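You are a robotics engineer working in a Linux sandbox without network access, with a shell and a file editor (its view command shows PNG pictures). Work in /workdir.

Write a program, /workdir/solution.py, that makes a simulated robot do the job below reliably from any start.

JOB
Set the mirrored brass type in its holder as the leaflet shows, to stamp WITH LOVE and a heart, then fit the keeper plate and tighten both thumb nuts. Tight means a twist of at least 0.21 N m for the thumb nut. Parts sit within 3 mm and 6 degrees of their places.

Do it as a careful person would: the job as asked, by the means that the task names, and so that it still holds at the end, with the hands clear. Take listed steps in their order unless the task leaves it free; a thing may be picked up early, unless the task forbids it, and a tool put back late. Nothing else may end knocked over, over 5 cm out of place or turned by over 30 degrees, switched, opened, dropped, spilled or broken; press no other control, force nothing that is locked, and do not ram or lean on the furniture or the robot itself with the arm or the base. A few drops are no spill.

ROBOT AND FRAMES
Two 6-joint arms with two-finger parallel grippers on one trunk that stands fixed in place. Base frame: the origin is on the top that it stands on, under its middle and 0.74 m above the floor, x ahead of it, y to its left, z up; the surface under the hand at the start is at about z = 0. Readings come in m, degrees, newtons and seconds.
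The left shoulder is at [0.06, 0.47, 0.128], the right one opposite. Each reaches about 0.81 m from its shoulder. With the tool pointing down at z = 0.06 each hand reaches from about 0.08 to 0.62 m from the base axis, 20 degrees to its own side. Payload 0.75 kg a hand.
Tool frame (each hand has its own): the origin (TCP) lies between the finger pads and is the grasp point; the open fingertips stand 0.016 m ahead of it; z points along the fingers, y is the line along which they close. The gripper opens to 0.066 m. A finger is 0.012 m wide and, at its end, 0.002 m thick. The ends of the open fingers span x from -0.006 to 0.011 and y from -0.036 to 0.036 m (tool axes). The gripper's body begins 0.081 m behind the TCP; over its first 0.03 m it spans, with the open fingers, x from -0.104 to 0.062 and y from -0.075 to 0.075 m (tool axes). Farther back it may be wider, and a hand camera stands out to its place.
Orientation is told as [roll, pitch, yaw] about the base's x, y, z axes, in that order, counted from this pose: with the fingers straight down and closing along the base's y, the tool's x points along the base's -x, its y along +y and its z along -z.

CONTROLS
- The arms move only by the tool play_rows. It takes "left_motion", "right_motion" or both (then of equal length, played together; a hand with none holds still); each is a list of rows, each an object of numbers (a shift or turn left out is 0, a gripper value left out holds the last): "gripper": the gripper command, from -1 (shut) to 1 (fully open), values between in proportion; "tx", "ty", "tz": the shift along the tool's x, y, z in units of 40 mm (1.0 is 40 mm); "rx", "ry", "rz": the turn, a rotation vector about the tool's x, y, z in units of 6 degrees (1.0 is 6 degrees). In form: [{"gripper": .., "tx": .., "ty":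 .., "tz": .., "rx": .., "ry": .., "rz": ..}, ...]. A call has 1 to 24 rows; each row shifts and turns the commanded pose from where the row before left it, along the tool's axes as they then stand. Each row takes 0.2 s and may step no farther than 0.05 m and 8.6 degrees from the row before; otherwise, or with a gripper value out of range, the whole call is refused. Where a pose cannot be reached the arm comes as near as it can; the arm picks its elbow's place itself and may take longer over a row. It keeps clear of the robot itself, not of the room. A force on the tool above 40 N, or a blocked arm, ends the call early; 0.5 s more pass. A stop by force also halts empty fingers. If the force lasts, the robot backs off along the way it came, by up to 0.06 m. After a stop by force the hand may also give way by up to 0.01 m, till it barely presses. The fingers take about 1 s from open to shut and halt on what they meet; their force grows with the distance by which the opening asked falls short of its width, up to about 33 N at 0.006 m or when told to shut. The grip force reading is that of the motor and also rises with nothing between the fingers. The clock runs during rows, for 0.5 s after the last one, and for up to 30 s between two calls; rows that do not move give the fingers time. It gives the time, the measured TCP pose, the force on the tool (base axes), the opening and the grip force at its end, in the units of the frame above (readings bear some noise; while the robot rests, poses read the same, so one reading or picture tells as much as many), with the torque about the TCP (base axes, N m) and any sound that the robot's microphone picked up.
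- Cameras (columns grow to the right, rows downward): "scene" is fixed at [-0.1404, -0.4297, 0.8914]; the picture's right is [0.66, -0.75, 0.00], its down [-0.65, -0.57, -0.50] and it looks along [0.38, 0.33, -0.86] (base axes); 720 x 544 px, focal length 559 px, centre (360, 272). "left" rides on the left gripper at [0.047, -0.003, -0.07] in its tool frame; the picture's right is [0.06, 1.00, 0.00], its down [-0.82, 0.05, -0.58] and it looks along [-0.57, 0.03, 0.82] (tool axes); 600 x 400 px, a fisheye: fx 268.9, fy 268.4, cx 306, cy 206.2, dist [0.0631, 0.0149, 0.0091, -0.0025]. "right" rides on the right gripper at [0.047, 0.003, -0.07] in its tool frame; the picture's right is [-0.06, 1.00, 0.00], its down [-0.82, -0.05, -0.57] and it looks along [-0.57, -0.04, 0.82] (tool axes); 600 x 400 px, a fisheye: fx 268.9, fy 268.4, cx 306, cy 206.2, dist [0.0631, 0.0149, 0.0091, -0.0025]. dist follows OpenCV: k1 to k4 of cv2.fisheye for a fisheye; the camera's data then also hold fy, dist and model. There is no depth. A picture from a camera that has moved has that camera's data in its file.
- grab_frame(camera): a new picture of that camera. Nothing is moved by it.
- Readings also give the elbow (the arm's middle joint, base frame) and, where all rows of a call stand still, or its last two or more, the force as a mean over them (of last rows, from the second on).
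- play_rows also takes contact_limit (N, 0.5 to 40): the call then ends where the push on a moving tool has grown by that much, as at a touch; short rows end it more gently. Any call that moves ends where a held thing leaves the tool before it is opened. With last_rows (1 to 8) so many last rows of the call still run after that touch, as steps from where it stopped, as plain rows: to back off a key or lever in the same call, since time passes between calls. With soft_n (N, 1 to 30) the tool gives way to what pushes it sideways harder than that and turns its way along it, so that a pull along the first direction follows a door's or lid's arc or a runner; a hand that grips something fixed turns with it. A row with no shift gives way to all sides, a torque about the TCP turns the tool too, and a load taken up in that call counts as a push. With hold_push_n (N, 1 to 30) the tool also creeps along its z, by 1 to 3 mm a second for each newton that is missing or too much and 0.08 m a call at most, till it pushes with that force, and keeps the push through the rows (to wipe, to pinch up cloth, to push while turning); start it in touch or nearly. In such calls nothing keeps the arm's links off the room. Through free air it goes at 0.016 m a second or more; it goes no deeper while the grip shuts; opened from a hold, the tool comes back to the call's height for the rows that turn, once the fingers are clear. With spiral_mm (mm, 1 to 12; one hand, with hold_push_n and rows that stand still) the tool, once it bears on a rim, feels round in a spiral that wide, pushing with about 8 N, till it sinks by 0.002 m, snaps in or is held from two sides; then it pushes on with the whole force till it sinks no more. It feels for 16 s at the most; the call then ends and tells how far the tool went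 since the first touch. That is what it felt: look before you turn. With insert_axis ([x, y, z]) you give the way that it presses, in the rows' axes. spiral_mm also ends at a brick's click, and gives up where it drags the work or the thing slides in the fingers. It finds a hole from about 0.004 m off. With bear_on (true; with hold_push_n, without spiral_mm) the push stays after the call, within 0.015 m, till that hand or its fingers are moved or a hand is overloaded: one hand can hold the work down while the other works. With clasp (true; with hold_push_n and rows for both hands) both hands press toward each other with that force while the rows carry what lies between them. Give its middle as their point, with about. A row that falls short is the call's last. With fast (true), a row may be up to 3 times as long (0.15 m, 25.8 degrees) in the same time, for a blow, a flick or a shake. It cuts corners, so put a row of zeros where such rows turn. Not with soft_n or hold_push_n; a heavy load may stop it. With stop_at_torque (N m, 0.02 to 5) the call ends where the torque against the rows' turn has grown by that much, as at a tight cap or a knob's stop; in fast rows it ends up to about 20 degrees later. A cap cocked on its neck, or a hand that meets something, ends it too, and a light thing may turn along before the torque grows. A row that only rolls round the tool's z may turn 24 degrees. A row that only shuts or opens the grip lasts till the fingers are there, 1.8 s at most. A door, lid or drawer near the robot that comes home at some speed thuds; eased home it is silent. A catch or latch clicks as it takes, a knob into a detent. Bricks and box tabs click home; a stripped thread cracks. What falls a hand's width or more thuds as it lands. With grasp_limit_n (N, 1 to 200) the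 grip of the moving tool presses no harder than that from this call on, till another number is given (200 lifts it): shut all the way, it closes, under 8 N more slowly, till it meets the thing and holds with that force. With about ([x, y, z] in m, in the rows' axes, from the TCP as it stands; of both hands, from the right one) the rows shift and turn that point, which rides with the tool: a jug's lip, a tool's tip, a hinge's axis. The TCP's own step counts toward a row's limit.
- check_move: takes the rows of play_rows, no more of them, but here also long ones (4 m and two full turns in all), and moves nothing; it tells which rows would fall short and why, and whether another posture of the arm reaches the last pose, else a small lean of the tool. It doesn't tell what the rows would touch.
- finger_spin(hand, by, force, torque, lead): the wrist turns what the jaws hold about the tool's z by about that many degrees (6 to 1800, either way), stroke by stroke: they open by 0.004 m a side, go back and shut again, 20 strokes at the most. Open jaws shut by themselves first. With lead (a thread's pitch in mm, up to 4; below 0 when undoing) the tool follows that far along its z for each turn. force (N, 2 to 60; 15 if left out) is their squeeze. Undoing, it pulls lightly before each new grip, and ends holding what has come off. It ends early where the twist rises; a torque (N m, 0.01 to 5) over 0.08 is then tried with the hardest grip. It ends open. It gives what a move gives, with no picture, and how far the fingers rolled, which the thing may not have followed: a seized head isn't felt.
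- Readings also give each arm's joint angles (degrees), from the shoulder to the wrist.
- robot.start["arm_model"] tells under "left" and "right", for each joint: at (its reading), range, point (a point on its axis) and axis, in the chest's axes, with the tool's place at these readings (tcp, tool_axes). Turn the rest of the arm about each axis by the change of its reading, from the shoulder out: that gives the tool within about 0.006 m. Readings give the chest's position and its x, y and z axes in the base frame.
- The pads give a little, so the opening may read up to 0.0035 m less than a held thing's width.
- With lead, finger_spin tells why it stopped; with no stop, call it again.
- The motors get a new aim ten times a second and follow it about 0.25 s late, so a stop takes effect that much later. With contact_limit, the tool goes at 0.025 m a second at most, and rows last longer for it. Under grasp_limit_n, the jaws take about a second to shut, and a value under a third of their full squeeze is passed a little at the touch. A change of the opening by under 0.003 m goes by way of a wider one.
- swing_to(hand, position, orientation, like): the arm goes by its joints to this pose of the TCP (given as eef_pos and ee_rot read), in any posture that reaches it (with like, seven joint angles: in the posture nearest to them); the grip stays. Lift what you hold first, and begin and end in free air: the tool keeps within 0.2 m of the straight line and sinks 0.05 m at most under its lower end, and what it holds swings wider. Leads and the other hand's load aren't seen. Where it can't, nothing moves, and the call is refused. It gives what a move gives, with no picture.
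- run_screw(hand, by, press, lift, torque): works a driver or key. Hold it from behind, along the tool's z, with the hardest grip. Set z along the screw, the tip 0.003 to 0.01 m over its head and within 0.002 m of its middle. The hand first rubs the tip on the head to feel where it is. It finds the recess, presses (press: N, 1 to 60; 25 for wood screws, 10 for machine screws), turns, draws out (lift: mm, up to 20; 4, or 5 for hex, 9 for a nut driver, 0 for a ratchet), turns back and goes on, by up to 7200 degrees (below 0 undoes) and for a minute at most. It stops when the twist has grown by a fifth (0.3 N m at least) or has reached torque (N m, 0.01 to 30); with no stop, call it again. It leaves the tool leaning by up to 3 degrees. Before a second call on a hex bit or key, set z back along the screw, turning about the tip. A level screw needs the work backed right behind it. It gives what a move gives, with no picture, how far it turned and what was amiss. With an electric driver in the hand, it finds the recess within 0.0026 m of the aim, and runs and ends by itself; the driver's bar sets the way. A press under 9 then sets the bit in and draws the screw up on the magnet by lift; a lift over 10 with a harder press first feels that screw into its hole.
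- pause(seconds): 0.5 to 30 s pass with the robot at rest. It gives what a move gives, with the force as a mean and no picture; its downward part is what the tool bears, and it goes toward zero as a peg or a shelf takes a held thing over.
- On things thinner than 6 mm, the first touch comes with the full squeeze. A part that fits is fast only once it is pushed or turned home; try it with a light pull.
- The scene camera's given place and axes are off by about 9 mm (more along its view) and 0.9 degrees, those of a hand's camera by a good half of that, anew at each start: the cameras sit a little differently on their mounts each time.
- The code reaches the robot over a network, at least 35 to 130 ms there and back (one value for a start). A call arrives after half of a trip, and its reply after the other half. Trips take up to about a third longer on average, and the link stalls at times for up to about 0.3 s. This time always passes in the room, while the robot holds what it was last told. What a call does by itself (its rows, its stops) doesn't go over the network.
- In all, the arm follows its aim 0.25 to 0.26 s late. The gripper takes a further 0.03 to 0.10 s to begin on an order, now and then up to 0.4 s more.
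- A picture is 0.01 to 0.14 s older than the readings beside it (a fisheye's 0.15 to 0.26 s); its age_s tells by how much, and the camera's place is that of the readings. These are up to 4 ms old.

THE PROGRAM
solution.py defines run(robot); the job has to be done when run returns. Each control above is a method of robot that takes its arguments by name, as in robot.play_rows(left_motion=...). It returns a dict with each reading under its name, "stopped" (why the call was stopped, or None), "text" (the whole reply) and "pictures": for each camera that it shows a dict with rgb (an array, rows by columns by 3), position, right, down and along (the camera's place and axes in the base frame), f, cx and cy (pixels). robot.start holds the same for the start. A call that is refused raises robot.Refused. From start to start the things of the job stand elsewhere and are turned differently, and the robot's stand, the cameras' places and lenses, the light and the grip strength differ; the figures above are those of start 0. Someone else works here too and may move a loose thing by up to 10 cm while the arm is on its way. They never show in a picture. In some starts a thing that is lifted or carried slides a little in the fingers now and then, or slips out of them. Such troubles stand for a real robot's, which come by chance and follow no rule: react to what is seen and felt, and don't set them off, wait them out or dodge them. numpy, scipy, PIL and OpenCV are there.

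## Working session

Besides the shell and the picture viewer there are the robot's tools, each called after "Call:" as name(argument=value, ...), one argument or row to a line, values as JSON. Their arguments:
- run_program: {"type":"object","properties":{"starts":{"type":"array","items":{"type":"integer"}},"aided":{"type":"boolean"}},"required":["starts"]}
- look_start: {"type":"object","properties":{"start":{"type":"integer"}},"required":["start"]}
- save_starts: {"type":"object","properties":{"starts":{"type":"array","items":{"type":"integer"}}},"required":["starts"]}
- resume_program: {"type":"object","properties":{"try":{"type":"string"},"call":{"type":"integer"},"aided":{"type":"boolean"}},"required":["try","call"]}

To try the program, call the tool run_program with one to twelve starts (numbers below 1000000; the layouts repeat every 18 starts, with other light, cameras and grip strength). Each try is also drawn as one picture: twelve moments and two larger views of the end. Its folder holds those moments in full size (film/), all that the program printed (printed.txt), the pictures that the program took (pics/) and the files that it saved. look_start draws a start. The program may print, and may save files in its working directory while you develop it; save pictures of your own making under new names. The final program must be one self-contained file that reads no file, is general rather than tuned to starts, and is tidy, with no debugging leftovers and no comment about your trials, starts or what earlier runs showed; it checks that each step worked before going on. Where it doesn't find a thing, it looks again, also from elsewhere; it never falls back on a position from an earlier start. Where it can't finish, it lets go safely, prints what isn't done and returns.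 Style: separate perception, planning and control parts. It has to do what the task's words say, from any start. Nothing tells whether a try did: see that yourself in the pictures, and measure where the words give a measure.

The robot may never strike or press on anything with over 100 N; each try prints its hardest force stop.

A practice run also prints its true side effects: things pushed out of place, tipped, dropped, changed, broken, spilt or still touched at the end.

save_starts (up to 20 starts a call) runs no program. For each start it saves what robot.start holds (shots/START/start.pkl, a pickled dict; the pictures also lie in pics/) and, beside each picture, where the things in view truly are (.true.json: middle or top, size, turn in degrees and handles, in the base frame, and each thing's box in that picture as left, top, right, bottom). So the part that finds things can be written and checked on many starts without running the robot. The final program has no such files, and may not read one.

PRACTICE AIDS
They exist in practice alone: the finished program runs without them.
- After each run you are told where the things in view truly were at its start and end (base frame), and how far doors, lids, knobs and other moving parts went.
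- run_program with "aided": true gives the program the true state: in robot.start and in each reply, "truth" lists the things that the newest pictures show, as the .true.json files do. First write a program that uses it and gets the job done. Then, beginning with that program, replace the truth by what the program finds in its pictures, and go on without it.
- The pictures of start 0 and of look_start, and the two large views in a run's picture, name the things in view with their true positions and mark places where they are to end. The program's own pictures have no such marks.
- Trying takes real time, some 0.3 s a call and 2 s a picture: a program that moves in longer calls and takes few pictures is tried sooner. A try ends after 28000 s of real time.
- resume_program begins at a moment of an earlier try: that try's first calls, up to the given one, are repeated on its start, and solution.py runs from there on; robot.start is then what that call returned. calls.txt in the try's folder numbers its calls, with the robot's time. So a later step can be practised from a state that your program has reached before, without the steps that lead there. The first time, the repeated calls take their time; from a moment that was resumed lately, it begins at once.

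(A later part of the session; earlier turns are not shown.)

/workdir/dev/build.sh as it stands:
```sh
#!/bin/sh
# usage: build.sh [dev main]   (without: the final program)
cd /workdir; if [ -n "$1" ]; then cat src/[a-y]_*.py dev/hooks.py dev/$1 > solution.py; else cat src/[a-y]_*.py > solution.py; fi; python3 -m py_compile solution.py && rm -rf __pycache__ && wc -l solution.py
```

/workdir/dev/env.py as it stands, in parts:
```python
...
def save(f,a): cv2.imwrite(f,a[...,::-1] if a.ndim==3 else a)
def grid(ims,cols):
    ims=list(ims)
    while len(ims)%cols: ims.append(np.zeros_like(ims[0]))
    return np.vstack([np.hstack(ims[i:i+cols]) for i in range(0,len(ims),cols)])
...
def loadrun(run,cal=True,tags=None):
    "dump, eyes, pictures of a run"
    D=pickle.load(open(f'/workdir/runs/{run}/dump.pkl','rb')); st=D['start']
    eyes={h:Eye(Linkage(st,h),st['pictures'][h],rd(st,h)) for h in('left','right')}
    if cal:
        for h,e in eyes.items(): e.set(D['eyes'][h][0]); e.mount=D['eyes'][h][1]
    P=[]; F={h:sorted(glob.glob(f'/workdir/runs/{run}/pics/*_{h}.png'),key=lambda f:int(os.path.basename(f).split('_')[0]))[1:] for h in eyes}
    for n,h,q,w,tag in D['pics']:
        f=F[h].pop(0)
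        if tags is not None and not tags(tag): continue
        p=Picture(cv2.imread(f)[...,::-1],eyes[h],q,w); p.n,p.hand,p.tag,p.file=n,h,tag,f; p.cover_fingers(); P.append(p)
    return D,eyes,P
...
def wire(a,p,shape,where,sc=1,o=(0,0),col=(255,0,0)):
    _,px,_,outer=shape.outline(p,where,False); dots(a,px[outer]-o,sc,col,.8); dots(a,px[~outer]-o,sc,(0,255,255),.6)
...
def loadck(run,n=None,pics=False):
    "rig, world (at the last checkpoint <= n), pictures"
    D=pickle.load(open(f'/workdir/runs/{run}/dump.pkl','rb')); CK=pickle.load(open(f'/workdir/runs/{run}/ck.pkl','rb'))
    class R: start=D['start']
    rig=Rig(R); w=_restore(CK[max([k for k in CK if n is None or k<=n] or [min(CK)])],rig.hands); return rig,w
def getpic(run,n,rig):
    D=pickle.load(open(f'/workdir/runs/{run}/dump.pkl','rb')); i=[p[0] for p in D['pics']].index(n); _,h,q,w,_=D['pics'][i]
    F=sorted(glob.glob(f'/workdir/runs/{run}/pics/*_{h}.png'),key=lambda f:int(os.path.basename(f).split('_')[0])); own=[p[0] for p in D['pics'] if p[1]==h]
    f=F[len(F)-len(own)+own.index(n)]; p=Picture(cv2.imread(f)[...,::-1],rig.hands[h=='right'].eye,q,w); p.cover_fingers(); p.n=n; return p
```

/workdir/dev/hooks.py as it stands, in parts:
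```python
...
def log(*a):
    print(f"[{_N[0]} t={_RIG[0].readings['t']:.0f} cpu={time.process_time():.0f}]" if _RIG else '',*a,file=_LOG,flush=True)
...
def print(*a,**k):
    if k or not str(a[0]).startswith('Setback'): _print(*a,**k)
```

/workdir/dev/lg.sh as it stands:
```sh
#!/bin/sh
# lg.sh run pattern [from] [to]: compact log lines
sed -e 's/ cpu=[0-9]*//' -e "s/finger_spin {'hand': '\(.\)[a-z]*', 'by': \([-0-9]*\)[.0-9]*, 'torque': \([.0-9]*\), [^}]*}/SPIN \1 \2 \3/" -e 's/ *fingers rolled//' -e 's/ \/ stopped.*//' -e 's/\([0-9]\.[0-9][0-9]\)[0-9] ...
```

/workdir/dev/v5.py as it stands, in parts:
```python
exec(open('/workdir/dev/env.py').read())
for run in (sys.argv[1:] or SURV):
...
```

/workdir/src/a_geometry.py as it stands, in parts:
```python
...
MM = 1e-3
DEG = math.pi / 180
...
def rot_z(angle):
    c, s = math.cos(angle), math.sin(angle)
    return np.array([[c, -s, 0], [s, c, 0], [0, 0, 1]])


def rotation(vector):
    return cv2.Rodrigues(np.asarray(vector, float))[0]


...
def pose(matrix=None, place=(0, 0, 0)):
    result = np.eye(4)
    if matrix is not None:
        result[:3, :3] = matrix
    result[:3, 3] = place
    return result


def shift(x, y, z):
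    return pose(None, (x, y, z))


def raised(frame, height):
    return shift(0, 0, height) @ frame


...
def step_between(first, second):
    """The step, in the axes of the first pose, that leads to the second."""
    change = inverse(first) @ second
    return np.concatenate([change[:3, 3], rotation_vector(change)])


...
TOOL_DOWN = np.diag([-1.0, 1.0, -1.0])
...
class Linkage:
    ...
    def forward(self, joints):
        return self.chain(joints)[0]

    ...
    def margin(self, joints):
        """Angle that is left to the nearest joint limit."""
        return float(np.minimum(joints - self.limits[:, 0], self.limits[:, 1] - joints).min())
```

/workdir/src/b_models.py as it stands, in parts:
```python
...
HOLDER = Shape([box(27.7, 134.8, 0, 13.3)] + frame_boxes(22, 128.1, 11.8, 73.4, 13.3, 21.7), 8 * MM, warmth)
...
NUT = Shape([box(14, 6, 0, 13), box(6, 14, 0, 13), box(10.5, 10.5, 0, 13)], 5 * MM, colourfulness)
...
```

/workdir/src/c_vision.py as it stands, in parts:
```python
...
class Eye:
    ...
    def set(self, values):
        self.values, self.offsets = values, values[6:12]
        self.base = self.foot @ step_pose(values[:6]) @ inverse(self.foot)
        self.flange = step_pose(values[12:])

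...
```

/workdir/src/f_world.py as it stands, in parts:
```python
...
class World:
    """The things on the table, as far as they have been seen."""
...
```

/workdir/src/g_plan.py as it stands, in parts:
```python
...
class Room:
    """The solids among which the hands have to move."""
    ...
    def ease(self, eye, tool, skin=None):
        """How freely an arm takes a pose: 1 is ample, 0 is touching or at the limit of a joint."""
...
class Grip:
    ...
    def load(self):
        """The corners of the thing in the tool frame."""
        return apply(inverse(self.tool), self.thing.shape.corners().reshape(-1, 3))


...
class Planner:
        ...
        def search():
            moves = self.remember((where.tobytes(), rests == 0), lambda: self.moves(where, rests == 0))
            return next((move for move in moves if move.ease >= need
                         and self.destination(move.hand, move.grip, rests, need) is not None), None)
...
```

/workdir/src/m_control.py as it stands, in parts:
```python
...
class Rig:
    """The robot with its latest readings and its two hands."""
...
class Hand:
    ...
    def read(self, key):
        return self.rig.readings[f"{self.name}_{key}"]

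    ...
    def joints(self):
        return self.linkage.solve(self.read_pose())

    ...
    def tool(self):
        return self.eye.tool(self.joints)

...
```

View /tmp/m.png

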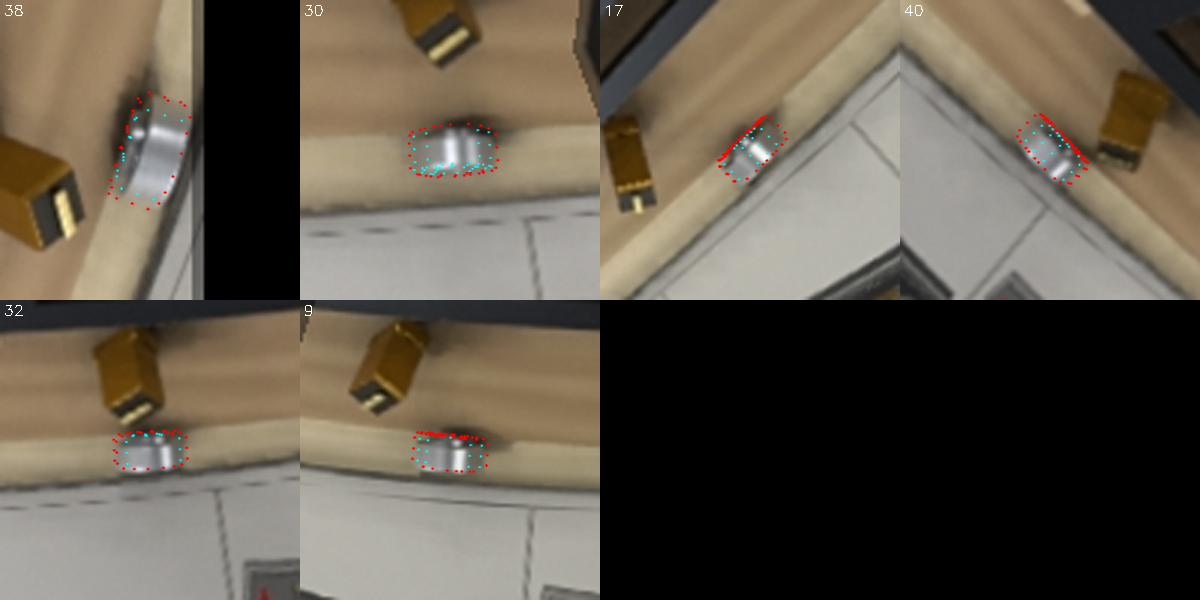

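```bash
cd /workdir; cat > dev/h1.py <<'E'
exec(open('/workdir/dev/env.py').read())
ims=[]
for a in sys.argv[1:]:
    run,n=a.split(':'); n=int(n); rig,w=loadck(run,n); p=getpic(run,n,rig); im=p.rgb.copy()
    wire(im,p,HOLDER,w.holder.pose)
    for t in w.fitted[1:]: wire(im,p,NUT,t.pose,col=(0,255,0))
    cv2.putText(im,a,(3,15),0,.5,(255,255,255)); ims.append(im)
save('/tmp/m.png',grid(ims,2))
E
W=160 dev/lg.sh 023_start4 'nut |holder|SETBACK' 280 340 | tail -8; W=160 dev/lg.sh 023_start1 'nut |holder|SETBACK|after' 300 400 | tail -22; python3 dev/h1.py 023_start4:329 023_start1:377 023_start0:269 023_start0:267
```

```text
[304 t=502] pick nut left ease 1.00 open 43 lean 0 err [ 0.21 -0.12 -0.85 0.06 -0.14 0.07]
[310 t=512] put nut [210. -45. 8.] [ 0.28 -1.45 -0.68 -0.4 0.05 -0.17]
[315 t=523] approach nut nut True True [-0.49 -0.08 0. 0. -0. -0.96]
[317 t=527] pick nut right ease 1.00 open 43 lean 0 err [-0.53 0.67 -0.62 -0.21 0.24 0.17]
[321 t=532] holder [ 0.57 0.22 -0.18 -0.03 -0.01 -0.31] 0.54
[329 t=543] holder [ 0.18 0.31 -0.02 0.01 -0.01 -0.79] 0.45
[329 t=543] nut 0.1 [ 0.23 -0.45 0.46]
[329 t=543] SETBACK the nut is not on its stud
[325 t=465] SETBACK the holder is not to be seen
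[327 t=469] holder [ 0. -0. 0. 0. 0. -0.44] 0.12
[327 t=469] SETBACK the holder is not where it was
[377 t=539] holder [-0.3 -0. -0.12 -0.02 0. -0.21] 0.53
[377 t=539] nut 0.15 [-0.07 -0.4 0.75]
[377 t=539] SETBACK the nut is not on its stud
[387 t=558] approach nut nut True True [-0.09 0.54 0.05 -0.01 0.01 1.7 ]
[389 t=562] pick nut left ease 1.00 open 43 lean 0 err [-0.33 -0.04 -2.74 0.1 -0.11 0.23]
[394 t=567] holder [-1.48 -0.09 -0.01 0. -0. -0.5 ] 0.53Traceback (most recent call last):
  File "/workdir/dev/h1.py", line 4, in <module>
    run,n=a.split(':'); n=int(n); rig,w=loadck(run,n); p=getpic(run,n,rig); im=p.rgb.copy()
                                        ~~~~~~^^^^^^^
  File "<string>", line 64, in loadck
FileNotFoundError: [Errno 2] No such file or directory: '/workdir/runs/023_start4/ck.pkl'
```

View /tmp/m.png

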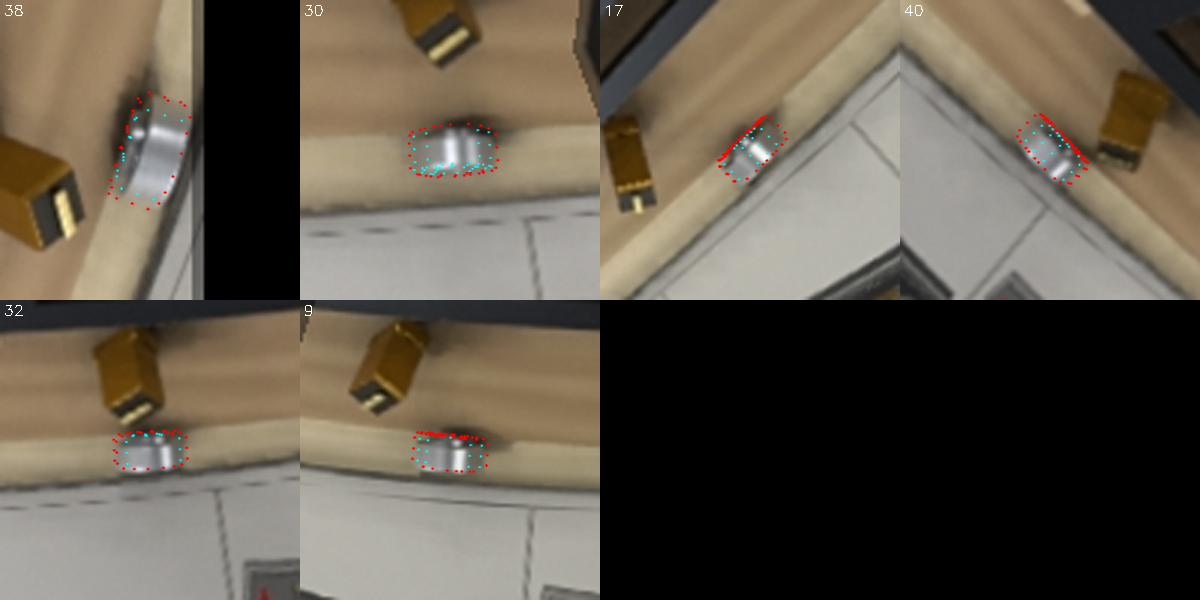

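```bash
cd /workdir; ls runs/023_start4 runs/023_start1 runs/023_start0 runs/022_start1 runs/018_start19 | tr '\n' ' '; echo; ls runs/023_start4/pics | tail -12 | tr '\n' ' '; tail -3 runs/023_start4/log.txt | cut -c1-200; for r in 18 19 20 21 24 27 30 33; do echo "== $r"; W=110 dev/lg.sh 018_start$r 'SETBACK|END' | sed 's/ t=[0-9]*//; s/SETBACK //' | tr '\n' ';' | cut -c1-900; echo; done
```

```text
runs/018_start19: calls.txt ck.pkl dump.pkl film film.png log.txt pics printed.txt solution.py  runs/022_start1: calls.txt film film.png log.txt pics printed.txt solution.py  runs/023_start0: calls.txt ck.pkl dump.pkl film film.png log.txt pics printed.txt solution.py  runs/023_start1: calls.txt ck.pkl dump.pkl film film.png log.txt pics printed.txt solution.py  runs/023_start4: calls.txt dump.pkl film film.png log.txt pics printed.txt solution.py 
563_right.json 563_right.png 565_right.json 565_right.png 567_right.json 567_right.png 569_right.json 569_right.png 571_right.json 571_right.png 575_left.json 575_left.png     raise Missing(nut, "is not on its stud")
<run_path>.Missing: the nut is not on its stud

== 18
[337] the nut is not on its stud;[367] the nut does not go onto the stud;[423] the nut is not on its stud;[482] the nut is not where it was;[589] the nut is not where it was;[651] the nut is not where it was;[663] the nut is not where it was;[723] the nut is not where it was;[781] END ['tighten a nut', 'tighten a nut'];

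== 19
[72] the I has slipped out;[332] the nut is not on its stud;[349] the holder is not where it was;[403] the holder is not to be seen;[411] the holder is not where it was;[465] the holder is not to be seen;[473] the holder is not where it was;[527] the holder is not to be seen;[535] the holder is not where it was;[589] the holder is not to be seen;[597] the holder is not where it was;[651] the holder is not to be seen;[657] the left arm was stopped: stopped in row 8 (left hand): the held thing left the tool; the;[657] the nut has slipped out;[674] the holder is not where it was;[728] the holder is not to be seen;[728] END ['tighten a nut', 'tighten a nut'];

== 20
[96] the block could not be reached;[167] the block is not where it was;[178] the block is not where it was;[189] the block is not where it was;[200] the block is not where it was;[211] the block is not where it was;[221] the block is not where it was;[232] the block is not where it was;[243] the block is not where it was;[254] the block is not where it was;[265] the block is not where it was;[276] the block is not where it was;[286] the block is not where it was;[296] the block is not where it was;[308] the block is not where it was;[319] the block is not where it was;[330] the block is not where it was;[342] the block is not where it was;[353] the block is not where it was;[363] the block is not where it was;[374] the block is not where it was;[385] the block is not where it was;[396] the block is not where it was;[406] the block is not where it was;[416] the block is not where it was;

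== 21
[224] the block could not be reached;[238] the block could not be reached;[368] the nut is not on its stud;[378] the nut is not where it was;[388] the nut is not where it was;[398] the nut is not where it was;[408] the nut is not where it was;[418] the nut is not where it was;[428] the nut is not where it was;[438] the nut is not where it was;[448] the nut is not where it was;[458] the nut is not where it was;[468] the nut is not where it was;[478] the nut is not where it was;[488] the nut is not where it was;[498] the nut is not where it was;[508] the nut is not where it was;[518] the nut is not where it was;[528] the nut is not where it was;[538] the nut is not where it was;[548] the nut is not where it was;[558] the nut is not where it was;[568] the nut is not where it was;[578] the nut is not where it was;[588] the nut is not where it was;[598] the nut is not where it was;[599] END [

== 24
[49] the right arm fell short;[51] the right arm fell short;[53] the right arm fell short;[424] the nut is not on its stud;[478] the nut is not on its stud;[769] END ['tighten a nut', 'tighten a nut'];

== 27
[376] the nut is not on its stud;[394] the holder is not where it was;[495] the nut is not on its stud;[740] END ['tighten a nut', 'tighten a nut'];

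== 30
[385] the nut is not on its stud;[444] the nut is not where it was;[504] the nut is not where it was;[565] the nut is not where it was;[625] the nut is not where it was;[685] the nut is not where it was;[743] END ['tighten a nut'];

== 33
[404] the nut is not on its stud;[421] the holder is not where it was;[482] the nut is not between the fingers;[514] the nut does not go onto the stud;[544] the nut does not go onto the stud;[576] the nut does not go onto the stud;[605] the nut does not go onto the stud;[636] the nut does not go onto the stud;[665] the nut does not go onto the stud;[694] the nut does not go onto the stud;[724] the nut does not go onto the stud;[753] the nut does not go onto the stud;[782] the nut does not go onto the stud;[811] the nut does not go onto the stud;[839] the nut does not go onto the stud;[869] the nut does not go onto the stud;[900] the nut does not go onto the stud;[929] the nut does not go onto the stud;[957] the nut does not go onto the stud;[986] the nut does not go onto the stud;[990] the right arm was stopped: stopped in row 7 (right hand): the held thing left the tool; t;[991] the nut
```

```bash
cd /workdir; cat > dev/h1.py <<'E'
exec(open('/workdir/dev/env.py').read())
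ims=[]
for a in sys.argv[1:]:
    run,n=a.split(':'); n=int(n); D=pickle.load(open(f'/workdir/runs/{run}/dump.pkl','rb'))
    class R: start=D['start']
    rig=Rig(R); p=getpic(run,n,rig); im=p.rgb.copy()
    cv2.putText(im,a,(3,15),0,.5,(255,255,255)); ims.append(im)
save('/tmp/m.png',grid(ims,2))
E
python3 dev/h1.py 023_start4:329 023_start1:377 023_start0:269 023_start1:327
```

```text
(no output)
```

View /tmp/m.png

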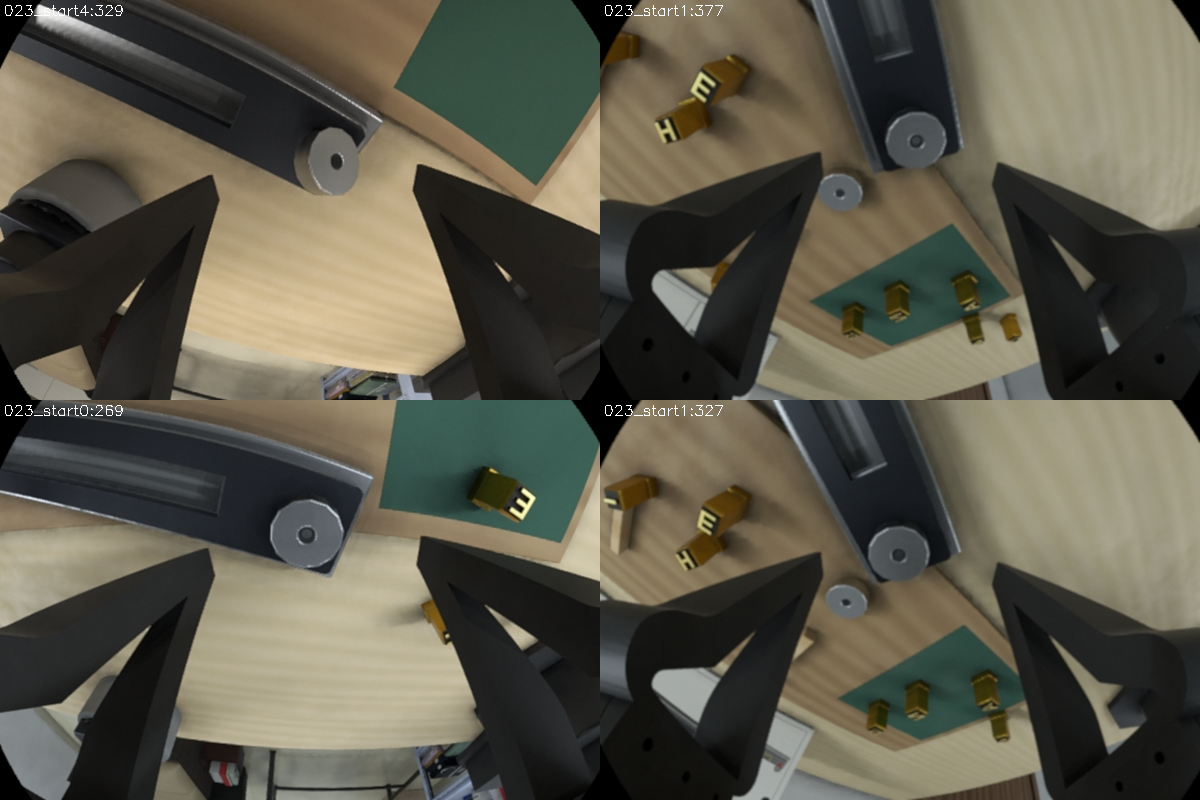

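```bash
cd /workdir; W=160 dev/lg.sh 023_start4 '.' 316 329; for r in 023_start0 023_start1 023_start4 023_start14; do echo == $r; grep -E 'steer' runs/$r/log.txt | grep -E -- '-5\.? *\]|-5\]' | sed 's/ cpu=[0-9]*//; s/  */ /g' | cut -c1-130; done; W=160 dev/lg.sh 023_start1 'pulled|after|before|stroke True' 200 330 | cut -c1-200 | tail -12
```

```text
[317 t=527] pick nut right ease 1.00 open 43 lean 0 err [-0.53 0.67 -0.62 -0.21 0.24 0.17]
[318 t=528] width -1.1 33.5
[321 t=532] held True [ 0.91 0.11 0.42 1.43 -0.17 0.11]
[321 t=532] holder [ 0.57 0.22 -0.18 -0.03 -0.01 -0.31] 0.54
[322 t=534] steer [0 0 4] [-0.45 0.38 6.53] [ 0.24 -0.05 0.4 ] 1.7
[323 t=535] steer [0 0 4] [0.89 1.11 4.91] [ 0.13 -0.43 -0.11] 0.5
[324 t=536] steer [0 0 4] [-0.09 0.37 4.18] [ 0.08 -0.08 0.01] -1.0
[325 t=538] steer [ 0 0 -5] [-0.78 -0.55 -4. ] [ 0.09 -0.1 0.28] 5.8
[327 t=540] strokes right -119.99 105.0
[329 t=543] holder [ 0.18 0.31 -0.02 0.01 -0.01 -0.79] 0.45
[329 t=543] nut 0.1 [ 0.23 -0.45 0.46]
[329 t=543] SETBACK the nut is not on its stud
== 023_start0
[92 t=159] steer [ 0 0 -5] [ 0.91 -0.48 -3.72] [-0.01 -0.16 0.11] 2.2
[186 t=321] steer [ 0 0 -5] [-0.48 -0.21 -5.11] [ 0.4 -0.01 -0.24] 1.6
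== 023_start1
[87 t=150] steer [ 0 0 -5] [ 0.35 -1.35 -4.36] [-0.01 -0.12 0.04] 1.4
[396 t=571] steer [ 0 0 -5] [ 0.6 -0.56 -1.41] [-0.43 -0.29 0.03] 10.9
[397 t=572] steer [ 0 0 -5] [ 0.82 0.18 -1.37] [-0.06 -0.3 -0.05] 8.7
[398 t=574] steer [ 1.2 0. -5. ] [ 1.21 -0. -1.38] [-0.28 -0.12 -0.15] 10.9
[399 t=576] steer [-0.97 0.71 -5. ] [-0.48 0.76 -1.58] [-0.01 -0.22 0.05] 11.2
[400 t=578] steer [ 0.37 -1.14 -5. ] [ 0.16 -1.31 -1.42] [-0.24 -0.19 0.15] 5.6
[401 t=579] steer [ 0.37 1.14 -5. ] [ 0.28 1.51 -1.54] [-0.02 -0.22 0.15] 11.5
[402 t=581] steer [-0.97 -0.71 -5. ] [-0.84 -1.3 -1.51] [-0.32 -0.14 0.14] 8.7
[403 t=583] steer [ 2.4 0. -5. ] [ 3.77 -0.14 -1.39] [-0.23 -0.18 0.15] 8.9
[404 t=585] steer [-1.94 1.41 -5. ] [-2.4 1.02 -1.71] [ 0.16 -0.13 0.26] 6.8
[405 t=587] steer [ 0.74 -2.28 -5. ] [ 0.95 -2.62 -1.44] [-0.16 -0.26 0.16] 8.3
[406 t=589] steer [ 0.74 2.28 -5. ] [ 1.4 2.49 -1.37] [-0.07 -0.3 0.15] 10.3
[407 t=591] steer [-1.94 -1.41 -5. ] [-2.38 -2.2 -1.9 ] [-0.15 -0.04 0.26] 8.4
[426 t=614] steer [ 0 0 -5] [ 1.98 0.03 -0.88] [-0.03 -0.55 -0.17] 10.6
[427 t=615] steer [ 0 0 -5] [ 1.21 -0.15 -0.85] [ 0.12 -0.17 -0.14] 8.6
[428 t=617] steer [ 1.2 0. -5. ] [ 3.1 -0.08 -1.13] [-0.05 -0.19 0.16] 10.7
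[429 t=619] steer [-0.97 0.71 -5. ] [ 0.49 0.33 -1.22] [-0.08 -0.27 -0.16] 9.8
[430 t=620] steer [ 0.37 -1.14 -5. ] [ 1.08 -0.92 -1.26] [-0.05 -0.2 0.15] 8.2
[431 t=622] steer [ 0.37 1.14 -5. ] [ 2.87 2.01 -1.35] [ 0.11 -0.3 0.25] 9.1
[432 t=624] steer [-0.97 -0.71 -5. ] [ 0.29 0.25 -1.13] [-0.11 -0.28 0.14] 6.4
[433 t=626] steer [ 2.4 0. -5. ] [ 4.41 1.06 -1.04] [-0.08 -0.41 0.24] 6.3
[434 t=628] steer [-1.94 1.41 -5. ] [-0.85 2.29 -1.23] [ 0.17 -0.08 -0.14] 7.0
[435 t=630] steer [ 0.74 -2.28 -5. ] [ 2.13 -0.73 -1.17] [-0.01 -0.33 -0.05] 6.5
[436 t=632] steer [ 0.74 2.28 -5. ] [ 3.42 3.3 -0.97] [-0.14 -0.2 -0.15] 6.5
[437 t=634] steer [-1.94 -1.41 -5. ] [-0.05 -1.24 -1.32] [ 0.1 -0.18 -0.04] 8.0
[518 t=742] steer [ 0 0 -5] [ 0.5 -0.75 -1.32] [ 0.15 -0.35 -0.18] 10.5
[519 t=744] steer [ 0 0 -5] [ 0.77 -1.12 -1.23] [-0.14 -0.43 0. ] 8.9
[520 t=746] steer [ 1.2 0. -5. ] [ 1.9 -0.49 -1.53] [ 0.04 -0.52 -0.1 ] 9.2
[521 t=747] steer [-0.97 0.71 -5. ] [-1.74 -0.55 -1.49] [ 0.06 -0.3 -0.29] 8.4
[522 t=749] steer [ 0.37 -1.14 -5. ] [ 0.76 -1.77 -1.23] [-0.22 -0.38 -0.09] 5.9
[523 t=751] steer [ 0.37 1.14 -5. ] [ 0.88 0.38 -1.43] [ 0.06 -0.29 -0.18] 10.7
[524 t=753] steer [-0.97 -0.71 -5. ] [-2.01 -1.83 -2.01] [-0.15 -0.45 0.09] 9.6
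== 023_start4
[73 t=132] steer [ 0 0 -5] [ 0.56 -1.05 -4.75] [-0.18 -0.2 -0.14] 0.7
[325 t=538] steer [ 0 0 -5] [-0.78 -0.55 -4. ] [ 0.09 -0.1 0.28] 5.8
== 023_start14
[209 t=332] pulled False [0.38, ('again', 0.24, 25.4), 0.37, ('again', 0.22, 25.5), 0.35, ('again', 0.21, 25.7), 0.4, ('again', 0.28, 26.1), 0.32, 0.36, ('again
[211 t=333] after H[154,-15,24]70 K[153,-13,29]-110 N[191,91,41]58
[215 t=337] stroke True 4 -0.27 24.1 1.1
[218 t=339] before H[154,-16,24]70 K[153,-14,29]-110 N[192,89,41]58
[242 t=365] pulled False [0.33, ('again', 0.26, 25.2), 0.34, ('again', 0.26, 25.2), 0.31, 0.31, 0.3, 0.23, 0.25, -0.01, 0.33, 0.13, 0.17, 0.13, 0.22, 0.2, 0.18,
[244 t=366] after H[154,-16,24]69 K[153,-14,29]-111 N[193,89,41]55
[248 t=370] stroke True 4 -0.17 25.2 1.1
[251 t=372] before H[154,-16,24]69 K[153,-14,29]-111 N[193,89,41]55
[272 t=396] pulled True [0.24, 0.24, 0.27, 0.3, 0.26, 0.27, 0.26, 0.1, 0.13, 0.16, 0.15, 0.15, 0.19, 0.21, 0.24, 0.41, ('again', 0.3, 22.7), 0.5, ('again', 0.39
[274 t=397] after H[155,-15,24]69 K[154,-14,29]-111 N[195,89,41]52
```

```bash
cd /workdir; python3 dev/h1.py 023_start4:321 023_start0:184; python3 - <<'E'
import re,glob,numpy as np
rows=[]
for f in glob.glob('/workdir/runs/018_*/log.txt'):
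    for l in open(f):
        m=re.search(r'steer \[(.*?)\] \[(.*?)\] \[(.*?)\] (\S+)',l)
        if m: rows.append(list(map(float,(m[1]+' '+m[2]+' '+m[4]).split())))
a=np.array(rows)
for z in sorted(set(a[:,2])):
    b=a[a[:,2]==z]
    if z<12: print(z,len(b),'hist of reached z',dict(zip(*[x.tolist() for x in np.unique(np.round(b[:,5]).astype(int),return_counts=True)])))
E
```

```text
-5.0 263 hist of reached z {-5: 4, -4: 6, -3: 1, -2: 1, -1: 21, 0: 55, 1: 142, 2: 33}
-1.0 124 hist of reached z {-2: 2, -1: 29, 0: 76, 1: 16, 2: 1}
0.0 15 hist of reached z {-3: 1, -1: 1, 0: 4, 1: 7, 3: 1, 4: 1}
1.0 7 hist of reached z {1: 1, 2: 3, 3: 1, 4: 2}
2.3 75 hist of reached z {1: 6, 2: 18, 3: 37, 4: 9, 5: 3, 11: 2}
4.0 62 hist of reached z {2: 3, 3: 13, 4: 18, 5: 21, 6: 6, 8: 1}
11.0 16 hist of reached z {11: 6, 13: 1, 14: 1, 15: 8}
```

View /tmp/m.png

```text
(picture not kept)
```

```bash
cd /workdir; W=200 dev/lg.sh 018_start20 'approach|pick|SETB|stock|put|width' 88 190 | grep -vE 'approach [A-Za-z]+ [A-Za-z]+ True True' | cut -c1-170 | head -16; W=200 dev/lg.sh 018_start21 'approach|pick|SETB|stock' 218 250 | cut -c1-170;  W=200 dev/lg.sh 018_start21 'stock' 368 390| cut -c1-170; W=200 dev/lg.sh 018_start24 'approach|pick|SETB|stock' 45 62 | cut -c1-170; python3 dev/h1.py 018_start20:167 018_start21:378 018_start20:92 018_start21:220 2>&1 | tail -1; python3 -c "
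import pickle
for r,a,b in(('20',88,98),('21',216,240)): print([p[0] for p in pickle.load(open(f'/workdir/runs/018_start{r}/dump.pkl','rb'))['pics'] if a<=p[0]<=b])"
```

```text
[93 t=159] approach I None False True [ 0.29 -0.03 0.3 0.01 -1.49 0.01]
[95 t=163] pick None right ease 1.00 open 32 lean 40 err [ 10.41 -2.04 -11.38 0.58 0.31 -0.03]
[96 t=164] SETBACK the block could not be reached
[105 t=183] stock [('L', [138, -194, 15], 0), ('E', [199, -248, 23], 0), (None, [119, -263, 7], 90)]
[107 t=187] approach I None False True [-0.28 0.06 0.12 0.04 0.85 -0. ]
[109 t=191] pick None right ease 1.00 open 32 lean 40 err [-1.38 3.19 -1.9 -0.69 -0.12 -0.54]
[111 t=193] width -0.9 32.7
[116 t=202] put None [ 195. -135. 8.] [ 0.63 -0.37 -0.06 -0.12 0.15 0.03]
[122 t=212] pick I right ease 1.00 open 32 lean 0 err [ 0.3 -0.19 -0.8 -0.24 -0.14 0.02]
[123 t=213] width -0.5 32.9
[138 t=235] pick T right ease 1.00 open 32 lean 0 err [-1.58 1.05 -3.29 0.08 -0.41 0.01]
[140 t=237] width -1.0 32.9
[154 t=260] approach H None False True [ 0.54 0.04 -0.56 -0. -0.21 -0. ]
[156 t=264] pick None left ease 1.00 open 32 lean 0 err [ 0.64 -0.94 -1.43 0.06 0.11 0.24]
[157 t=265] width -0.8 33.1
[162 t=273] put None [127.67 16.71 6.88] [ 0.54 0.19 -0.69 0.03 -0.02 0.33]
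[221 t=377] approach heart None False True [ 0.54 -0.04 0.86 0.02 -1.27 0. ]
[223 t=380] pick None left ease 1.00 open 32 lean 40 err [ 18.55 0.89 -22.79 -0.19 -0.12 0.27]
[224 t=382] SETBACK the block could not be reached
[233 t=400] stock [('A', [196, 240, 23], 0), ('N', [250, 209, 23], 0), (None, [119, 277, 7], 90)]
[235 t=404] approach heart None False True [ 0.23 0.01 0.32 0.04 -1.24 0.02]
[237 t=407] pick None left ease 1.00 open 32 lean 40 err [-15.43 0.89 -17.61 0.22 -0.06 0.35]
[238 t=409] SETBACK the block could not be reached
[247 t=427] stock [('A', [195, 240, 23], 0), ('N', [250, 209, 23], 0), (None, [119, 277, 7], 90)]
[249 t=431] approach heart None False True [-0.06 0.02 -0.23 0.01 -0.17 0.01]
[376 t=891] stock [('A', [196, 240, 23], 0), ('N', [250, 209, 23], 0), ('S', [305, 209, 23], 0), ('nut', [251, 119, 15], 0)]
[386 t=910] stock [('A', [195, 240, 23], 0), ('N', [250, 209, 23], 0), ('S', [305, 209, 23], 0), ('nut', [374, 133, 14], 0), ('nut', [251, 119, 15], 0)]
[49 t=81] SETBACK the right arm fell short
[51 t=83] SETBACK the right arm fell short
[53 t=89] SETBACK the right arm fell short
[55 t=94] approach W None False True [-0.57 0.07 -0.48 -0.02 -0.46 -0. ]
[59 t=99] pick None right ease 0.65 open 44 lean 20 err [-0.27 -0.42 0.23 0.16 0.22 -0.16]
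ValueError: 92 is not in list
[91, 93]
[217, 221, 227, 229, 231, 233, 235]
```

```bash
cd /workdir; sed -n '94,97p' runs/018_start20/calls.txt | cut -c1-300; sed -n '222,224p' runs/018_start21/calls.txt | cut -c1-300; cat > dev/h2.py <<'E'
exec(open('/workdir/dev/env.py').read())
for a in sys.argv[1:]:
    run,ns=a.split(':'); D=pickle.load(open(f'/workdir/runs/{run}/dump.pkl','rb')); ns=list(map(int,ns.split(','))); rig,w=loadck(run,ns[0])
    for m in D['mov']:
        if m['n'] in ns and 'goal' in m:
            h=rig.hands[m['hand']=='right']; T=h.eye.tool(m['q1']); G=h.eye.tool(m['goal'])
            print(run,m['n'],m['hand'][0],'q1',m['q1']/DEG,'goal-q',(m['goal']-m['q1'])/DEG,'at',T[:3,3]*1e3,'z',T[:3,2],'x',T[:3,0],'miss',(T[:3,3]-G[:3,3])*1e3)
E
python3 dev/h2.py 018_start20:94,95,96,109 018_start21:222,223,224,237,251 018_start24:47,48,49,53; python3 dev/h1.py 018_start20:167 018_start21:378 018_start20:93 018_start21:221
```

```text
94 160.7 s play_rows
95 162.6 s play_rows
96 164.0 s play_rows
97 166.0 s play_rows
222 378.6 s play_rows
223 380.2 s play_rows
224 381.9 s play_rows
018_start20 94 r q1 [117.08 -16.32 144.27 -49.29  58.68 -68.16] goal-q [ 0.26  0.16 -0.13 -0.06  0.07  0.21] at [ 102.90 -272.83   82.90] z [ 0.56  0.32 -0.77] x [ 0.67  0.38  0.64] miss [ 0.95 -0.75 -0.26]
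018_start20 95 r q1 [117.52  -2.44 149.02 -61.01  47.40 -48.95] goal-q [-0.03  4.72  0.83 -3.67 -2.52  6.07] at [ 101.52 -269.98   30.10] z [ 0.56  0.33 -0.76] x [ 0.66  0.38  0.65] miss [-0.44  2.11 15.41]
018_start20 96 r q1 [117.54  -2.41 149.07 -61.00  47.44 -49.27] goal-q [-0.05  4.69  0.78 -3.69 -2.55  6.39] at [ 101.72 -270.38   29.91] z [ 0.56  0.33 -0.76] x [ 0.66  0.38  0.65] miss [-0.24  1.70 15.22]
018_start20 109 r q1 [115.44  -0.60 150.08 -65.40  43.94 132.55] goal-q [-0.21  0.55  0.26 -0.04 -0.06  0.92] at [ 104.98 -267.46   21.63] z [ 0.54  0.35 -0.76] x [-0.65 -0.41 -0.64] miss [-1.80  2.64  2.35]
018_start21 222 l q1 [-116.79  -10.13  139.37   40.70   70.13   51.58] goal-q [-0.30  0.35 -0.08  0.18  0.08 -0.17] at [ 100.15  281.90   83.39] z [ 0.62 -0.15 -0.77] x [ 0.75 -0.18  0.64] miss [ 0.63  0.62  0.23]
018_start21 223 l q1 [-117.17   -1.32  142.68   45.04   61.51   42.40] goal-q [-0.03  7.84  1.76  4.77 -6.14 -8.91] at [  98.89  280.52   44.02] z [ 0.62 -0.15 -0.77] x [ 0.74 -0.18  0.64] miss [-0.63 -0.76 29.39]
018_start21 224 l q1 [-117.11   -1.67  142.92   45.17   61.45   42.52] goal-q [-0.09  8.18  1.52  4.64 -6.07 -9.04] at [  99.58  281.11   44.34] z [ 0.62 -0.16 -0.77] x [ 0.74 -0.19  0.64] miss [ 0.06 -0.17 29.71]
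018_start21 237 l q1 [-115.54   -1.05  143.24   46.24   60.63 -137.24] goal-q [-0.01  6.50  1.04  3.63 -4.83 -7.12] at [ 105.78  281.00   42.37] z [ 0.62 -0.16 -0.76] x [-0.74  0.19 -0.64] miss [  0.67   0.77  23.41]
018_start21 251 l q1 [-73.58  -2.03 136.99  -1.06  47.09 -63.22] goal-q [ 0.16  0.19  0.03 -0.38 -0.10  0.61] at [ 114.95  277.83   20.60] z [ 0.01 -0.00 -1.00] x [-0.98  0.22 -0.01] miss [ 0.39 -0.10  0.77]
018_start24 47 r q1 [ 20.29 -20.29 113.48   1.18  87.12  20.14] goal-q [ 0.94 -0.13 -0.23 -1.18  0.05  1.10] at [ 240.56 -394.10  198.31] z [-0.01  0.05 -1.00] x [-1.00  0.07  0.01] miss [-0.69  0.71 -1.49]
018_start24 48 r q1 [ 40.41 -14.71 131.01   7.63  78.66  25.96] goal-q [ 3.92  0.74  3.34  1.83 -1.16  0.55] at [ 149.90 -352.98   99.65] z [-0.29 -0.03 -0.96] x [-0.95 -0.12  0.29] miss [ 23.46   0.46  14.13]
018_start24 49 r q1 [ 40.44 -14.61 131.05   7.64  78.53  25.97] goal-q [ 3.89  0.64  3.31  1.82 -1.02  0.55] at [ 150.01 -352.79   99.15] z [-0.29 -0.03 -0.96] x [-0.95 -0.12  0.29] miss [ 23.56   0.65  13.64]
018_start24 53 r q1 [  42.24   -6.16  128.18   10.27   81.45 -129.09] goal-q [ -2.10  -1.17   3.75   2.34   1.38 -29.71] at [ 142.05 -341.34   92.87] z [-0.42 -0.09 -0.90] x [ 0.87 -0.31 -0.38] miss [ 19.82  12.81   4.81]
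```

View /tmp/m.png

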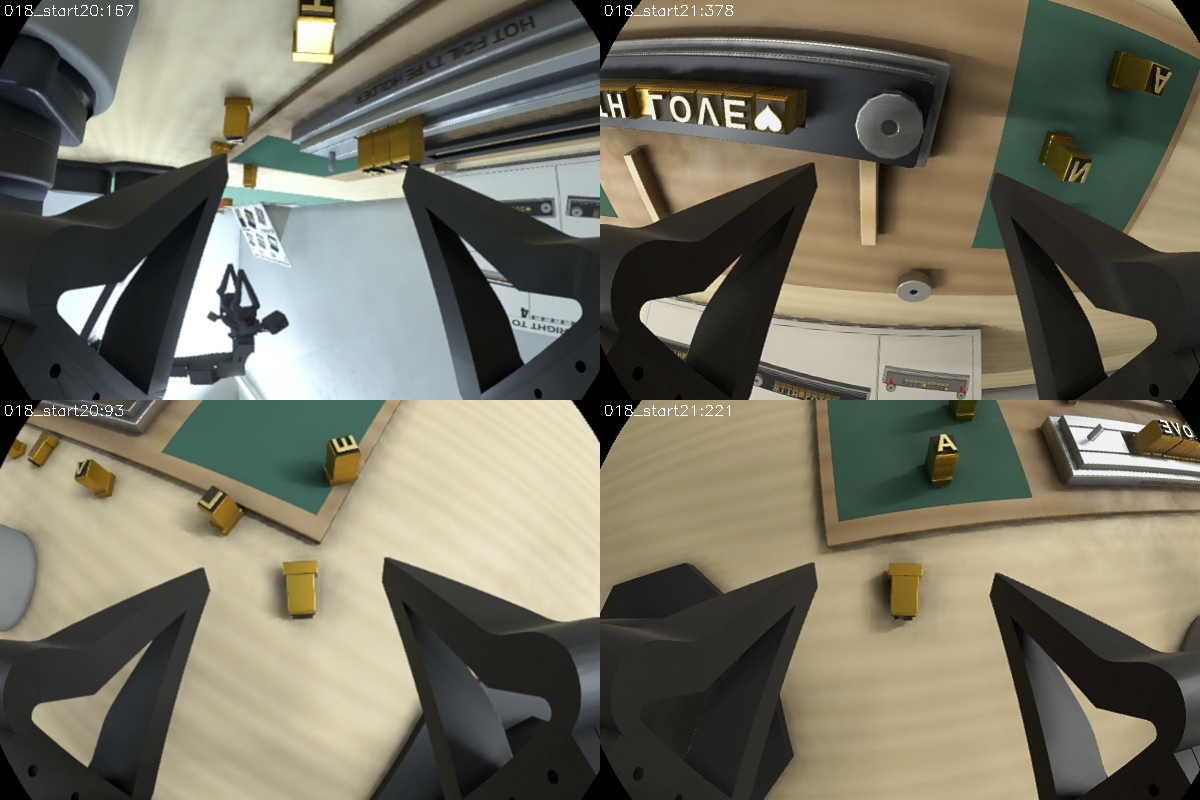

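```bash
cd /workdir; cat > dev/m_e.py <<'E'
def run(robot):
    rig=Rig(robot)
    for run,n in(('018_start20',95),('018_start21',223),('018_start21',237),('018_start24',48),('018_start24',53)):
        D=pickle.load(open(f'/workdir/runs/{run}/dump.pkl','rb')); m=[m for m in D['mov'] if m['n']==n][0]; h=rig.hands[m['hand']=='right']
        qs=[h.joints+(m['q0']-h.joints)*k/10 for k in range(11)]+[m['q0']+(m['goal']-m['q0'])*k/10 for k in range(1,11)]
        P=[h.linkage.forward(q) for q in qs]
        rows=[dict(zip(("tx","ty","tz","rx","ry","rz"),map(float,step_between(a,b)/([40*MM]*3+[6*DEG]*3)))) for a,b in zip(P,P[1:])]
        r=robot.check_move(**{h.name+'_motion':rows}); print(run,n,r['text'][:520].replace('\n',' / '),file=_LOG,flush=True)
    print(list(r.keys()),file=_LOG,flush=True)
E
dev/build.sh m_e.py
```

```text
2394 solution.py
```

Call:
run_program(
  starts=[21],
  aided=true,
)

```text
start 21: the program ran to its end; ended at 1 s after 5 calls; force stops 0; side effects: none; picture: runs/024_start21/film.png
truly, at the start (base frame, m): steel type holder middle [0.202, 0.01, 0.027], turned -90.0 degrees; letter w type block middle [0.351, -0.019, 0.025], turned 17.0 degrees; letter i type block middle [0.114, -0.021, 0.017], turned 14.0 degrees; letter t type block middle [0.377, -0.2, 0.025], turned 20.0 degrees; letter h type block middle [0.317, -0.191, 0.025], turned 115.0 degrees; blank type block middle [0.094, 0.198, 0.013], turned 97.0 degrees; letter l type block middle [0.289, -0.34, 0.007], turned 116.0 degrees; letter o type block middle [0.392, 0.351, 0.017], turned 115.0 degrees; letter v type block middle [0.377, -0.253, 0.025], turned -66.0 degrees; letter e type block middle [0.347, -0.088, 0.025], turned 140.0 degrees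; heart type block middle [0.112, 0.276, 0.007], turned -155.0 degrees; black keeper plate middle [0.29, 0.01, 0.023], turned -90.0 degrees; thumb nut middle [0.397, 0.051, 0.011], turned 172.0 degrees; thumb nut middle [0.369, 0.135, 0.015], turned -73.0 degrees; type board middle [0.27, 0.01, 0.01], turned -90.0 degrees; type leaflet middle [0.554, 0.008, 0.133], turned -89.0 degrees
truly, at the end (base frame, m): steel type holder middle [0.202, 0.01, 0.027], turned -90.0 degrees; letter w type block middle [0.351, -0.019, 0.025], turned 17.0 degrees; letter i type block middle [0.114, -0.021, 0.017], turned 14.0 degrees; letter t type block middle [0.377, -0.2, 0.025], turned 20.0 degrees; letter h type block middle [0.317, -0.191, 0.025], turned 115.0 degrees; blank type block middle [0.094, 0.198, 0.013], turned 97.0 degrees; letter l type block middle [0.289, -0.34, 0.007], turned 116.0 degrees; letter o type block middle [0.392, 0.351, 0.017], turned 115.0 degrees; letter v type block middle [0.377, -0.253, 0.025], turned -66.0 degrees; letter e type block middle [0.347, -0.088, 0.025], turned 140.0 degrees; heart type block middle [0.112, 0.276, 0.007], turned -155.0 degrees; black keeper plate middle [0.29, 0.01, 0.023], turned -90.0 degrees; thumb nut middle [0.397, 0.051, 0.011], turned 172.0 degrees; thumb nut middle [0.369, 0.135, 0.015], turned -73.0 degrees; type board middle [0.27, 0.01, 0.01], turned -90.0 degrees; type leaflet middle [0.554, 0.008, 0.133], turned -89.0 degrees
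```

```bash
cd /workdir; cat runs/$(ls runs | tail -1)/log.txt
```

```text
018_start20 95 every row is in reach
018_start21 223 left hand would fall short: row 17, 18, 19, 20 (row 17: the arm would meet the robot's body; short by 0.008 m and 0.0 degrees; no clear posture reaches the last pose from here; it does with the tool turned by [11.0, -2.0, 10.0] degrees about the base axes)
018_start21 237 left hand would fall short: row 18, 19, 20 (row 18: the arm would meet the robot's body; short by 0.006 m and 0.0 degrees; no clear posture reaches the last pose from here; it does with the tool turned by [3.0, 15.0, 0.0] degrees about the base axes)
018_start24 48 right hand would fall short: row 19, 20 (row 19: the arm would meet the robot's body; short by 0.003 m and 0.0 degrees; no clear posture reaches the last pose from here; it does with the tool turned by [-27.0, -7.0, 10.0] degrees about the base axes)
018_start24 53 right hand would fall short: row 13, 14, 15, 16, 17, 18, 19, 20 (row 13: the arm would meet the robot's body; short by 0.004 m and 4.0 degrees; no clear posture reaches the last pose from here; it does with the tool turned by [-25.0, -7.0, 14.0] degrees about the base axes)
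['stopped', 'text', 'right hand would fall short', 'truth', 'pictures']
```

```bash
cd /workdir; cat > dev/m_e.py <<'E'
import re
def run(robot):
    rig=Rig(robot); rng=np.random.default_rng(int(robot.start['left_eef_pos'][0]*1e5)); out=[]; t0=time.time()
    w=World(dict(board=shift(.28,0,0),holder=shift(.5,0,0),keeper=shift(.5,0,0)),shift(.7,0,0),[(.06,.47),(.06,-.47)]); room=Room(w)
    while len(out)<420 and time.time()-t0<500:
        h=rig.hands[len(out)%2]; lean=rng.uniform(0,52)*DEG; az=rng.uniform(-np.pi,np.pi)
        T=pose(rotation(np.array([np.cos(az),np.sin(az),0])*lean)@rot_z(rng.uniform(-np.pi,np.pi))@TOOL_DOWN,(rng.uniform(.06,.24),h.side*rng.uniform(-.03,.44),.018))
        if h.linkage.margin(h.eye.joints(T))<3*DEG or room.ease(h.eye,T)<0.02 or room.ease(h.eye,raised(T,.07))<0.02: continue
        top=h.eye.joints(raised(T,.08)); qs=[h.joints+(top-h.joints)*k/8 for k in range(9)]+[h.eye.joints(raised(T,.08-.008*k)) for k in range(1,11)]
        P=[h.linkage.forward(q) for q in qs]
        rows=[dict(zip(("tx","ty","tz","rx","ry","rz"),map(float,step_between(a,b)/([40*MM]*3+[6*DEG]*3)))) for a,b in zip(P,P[1:])]
        try: r=robot.check_move(**{h.name+'_motion':rows})
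        except robot.Refused as e: continue
        out.append((h.name,np.array(qs),r['text'][:300]))
    pickle.dump((out,{k:v for k,v in robot.start.items() if k!='truth'}),open('scan.pkl','wb'))
E
dev/build.sh m_e.py
```

```text
2400 solution.py
```

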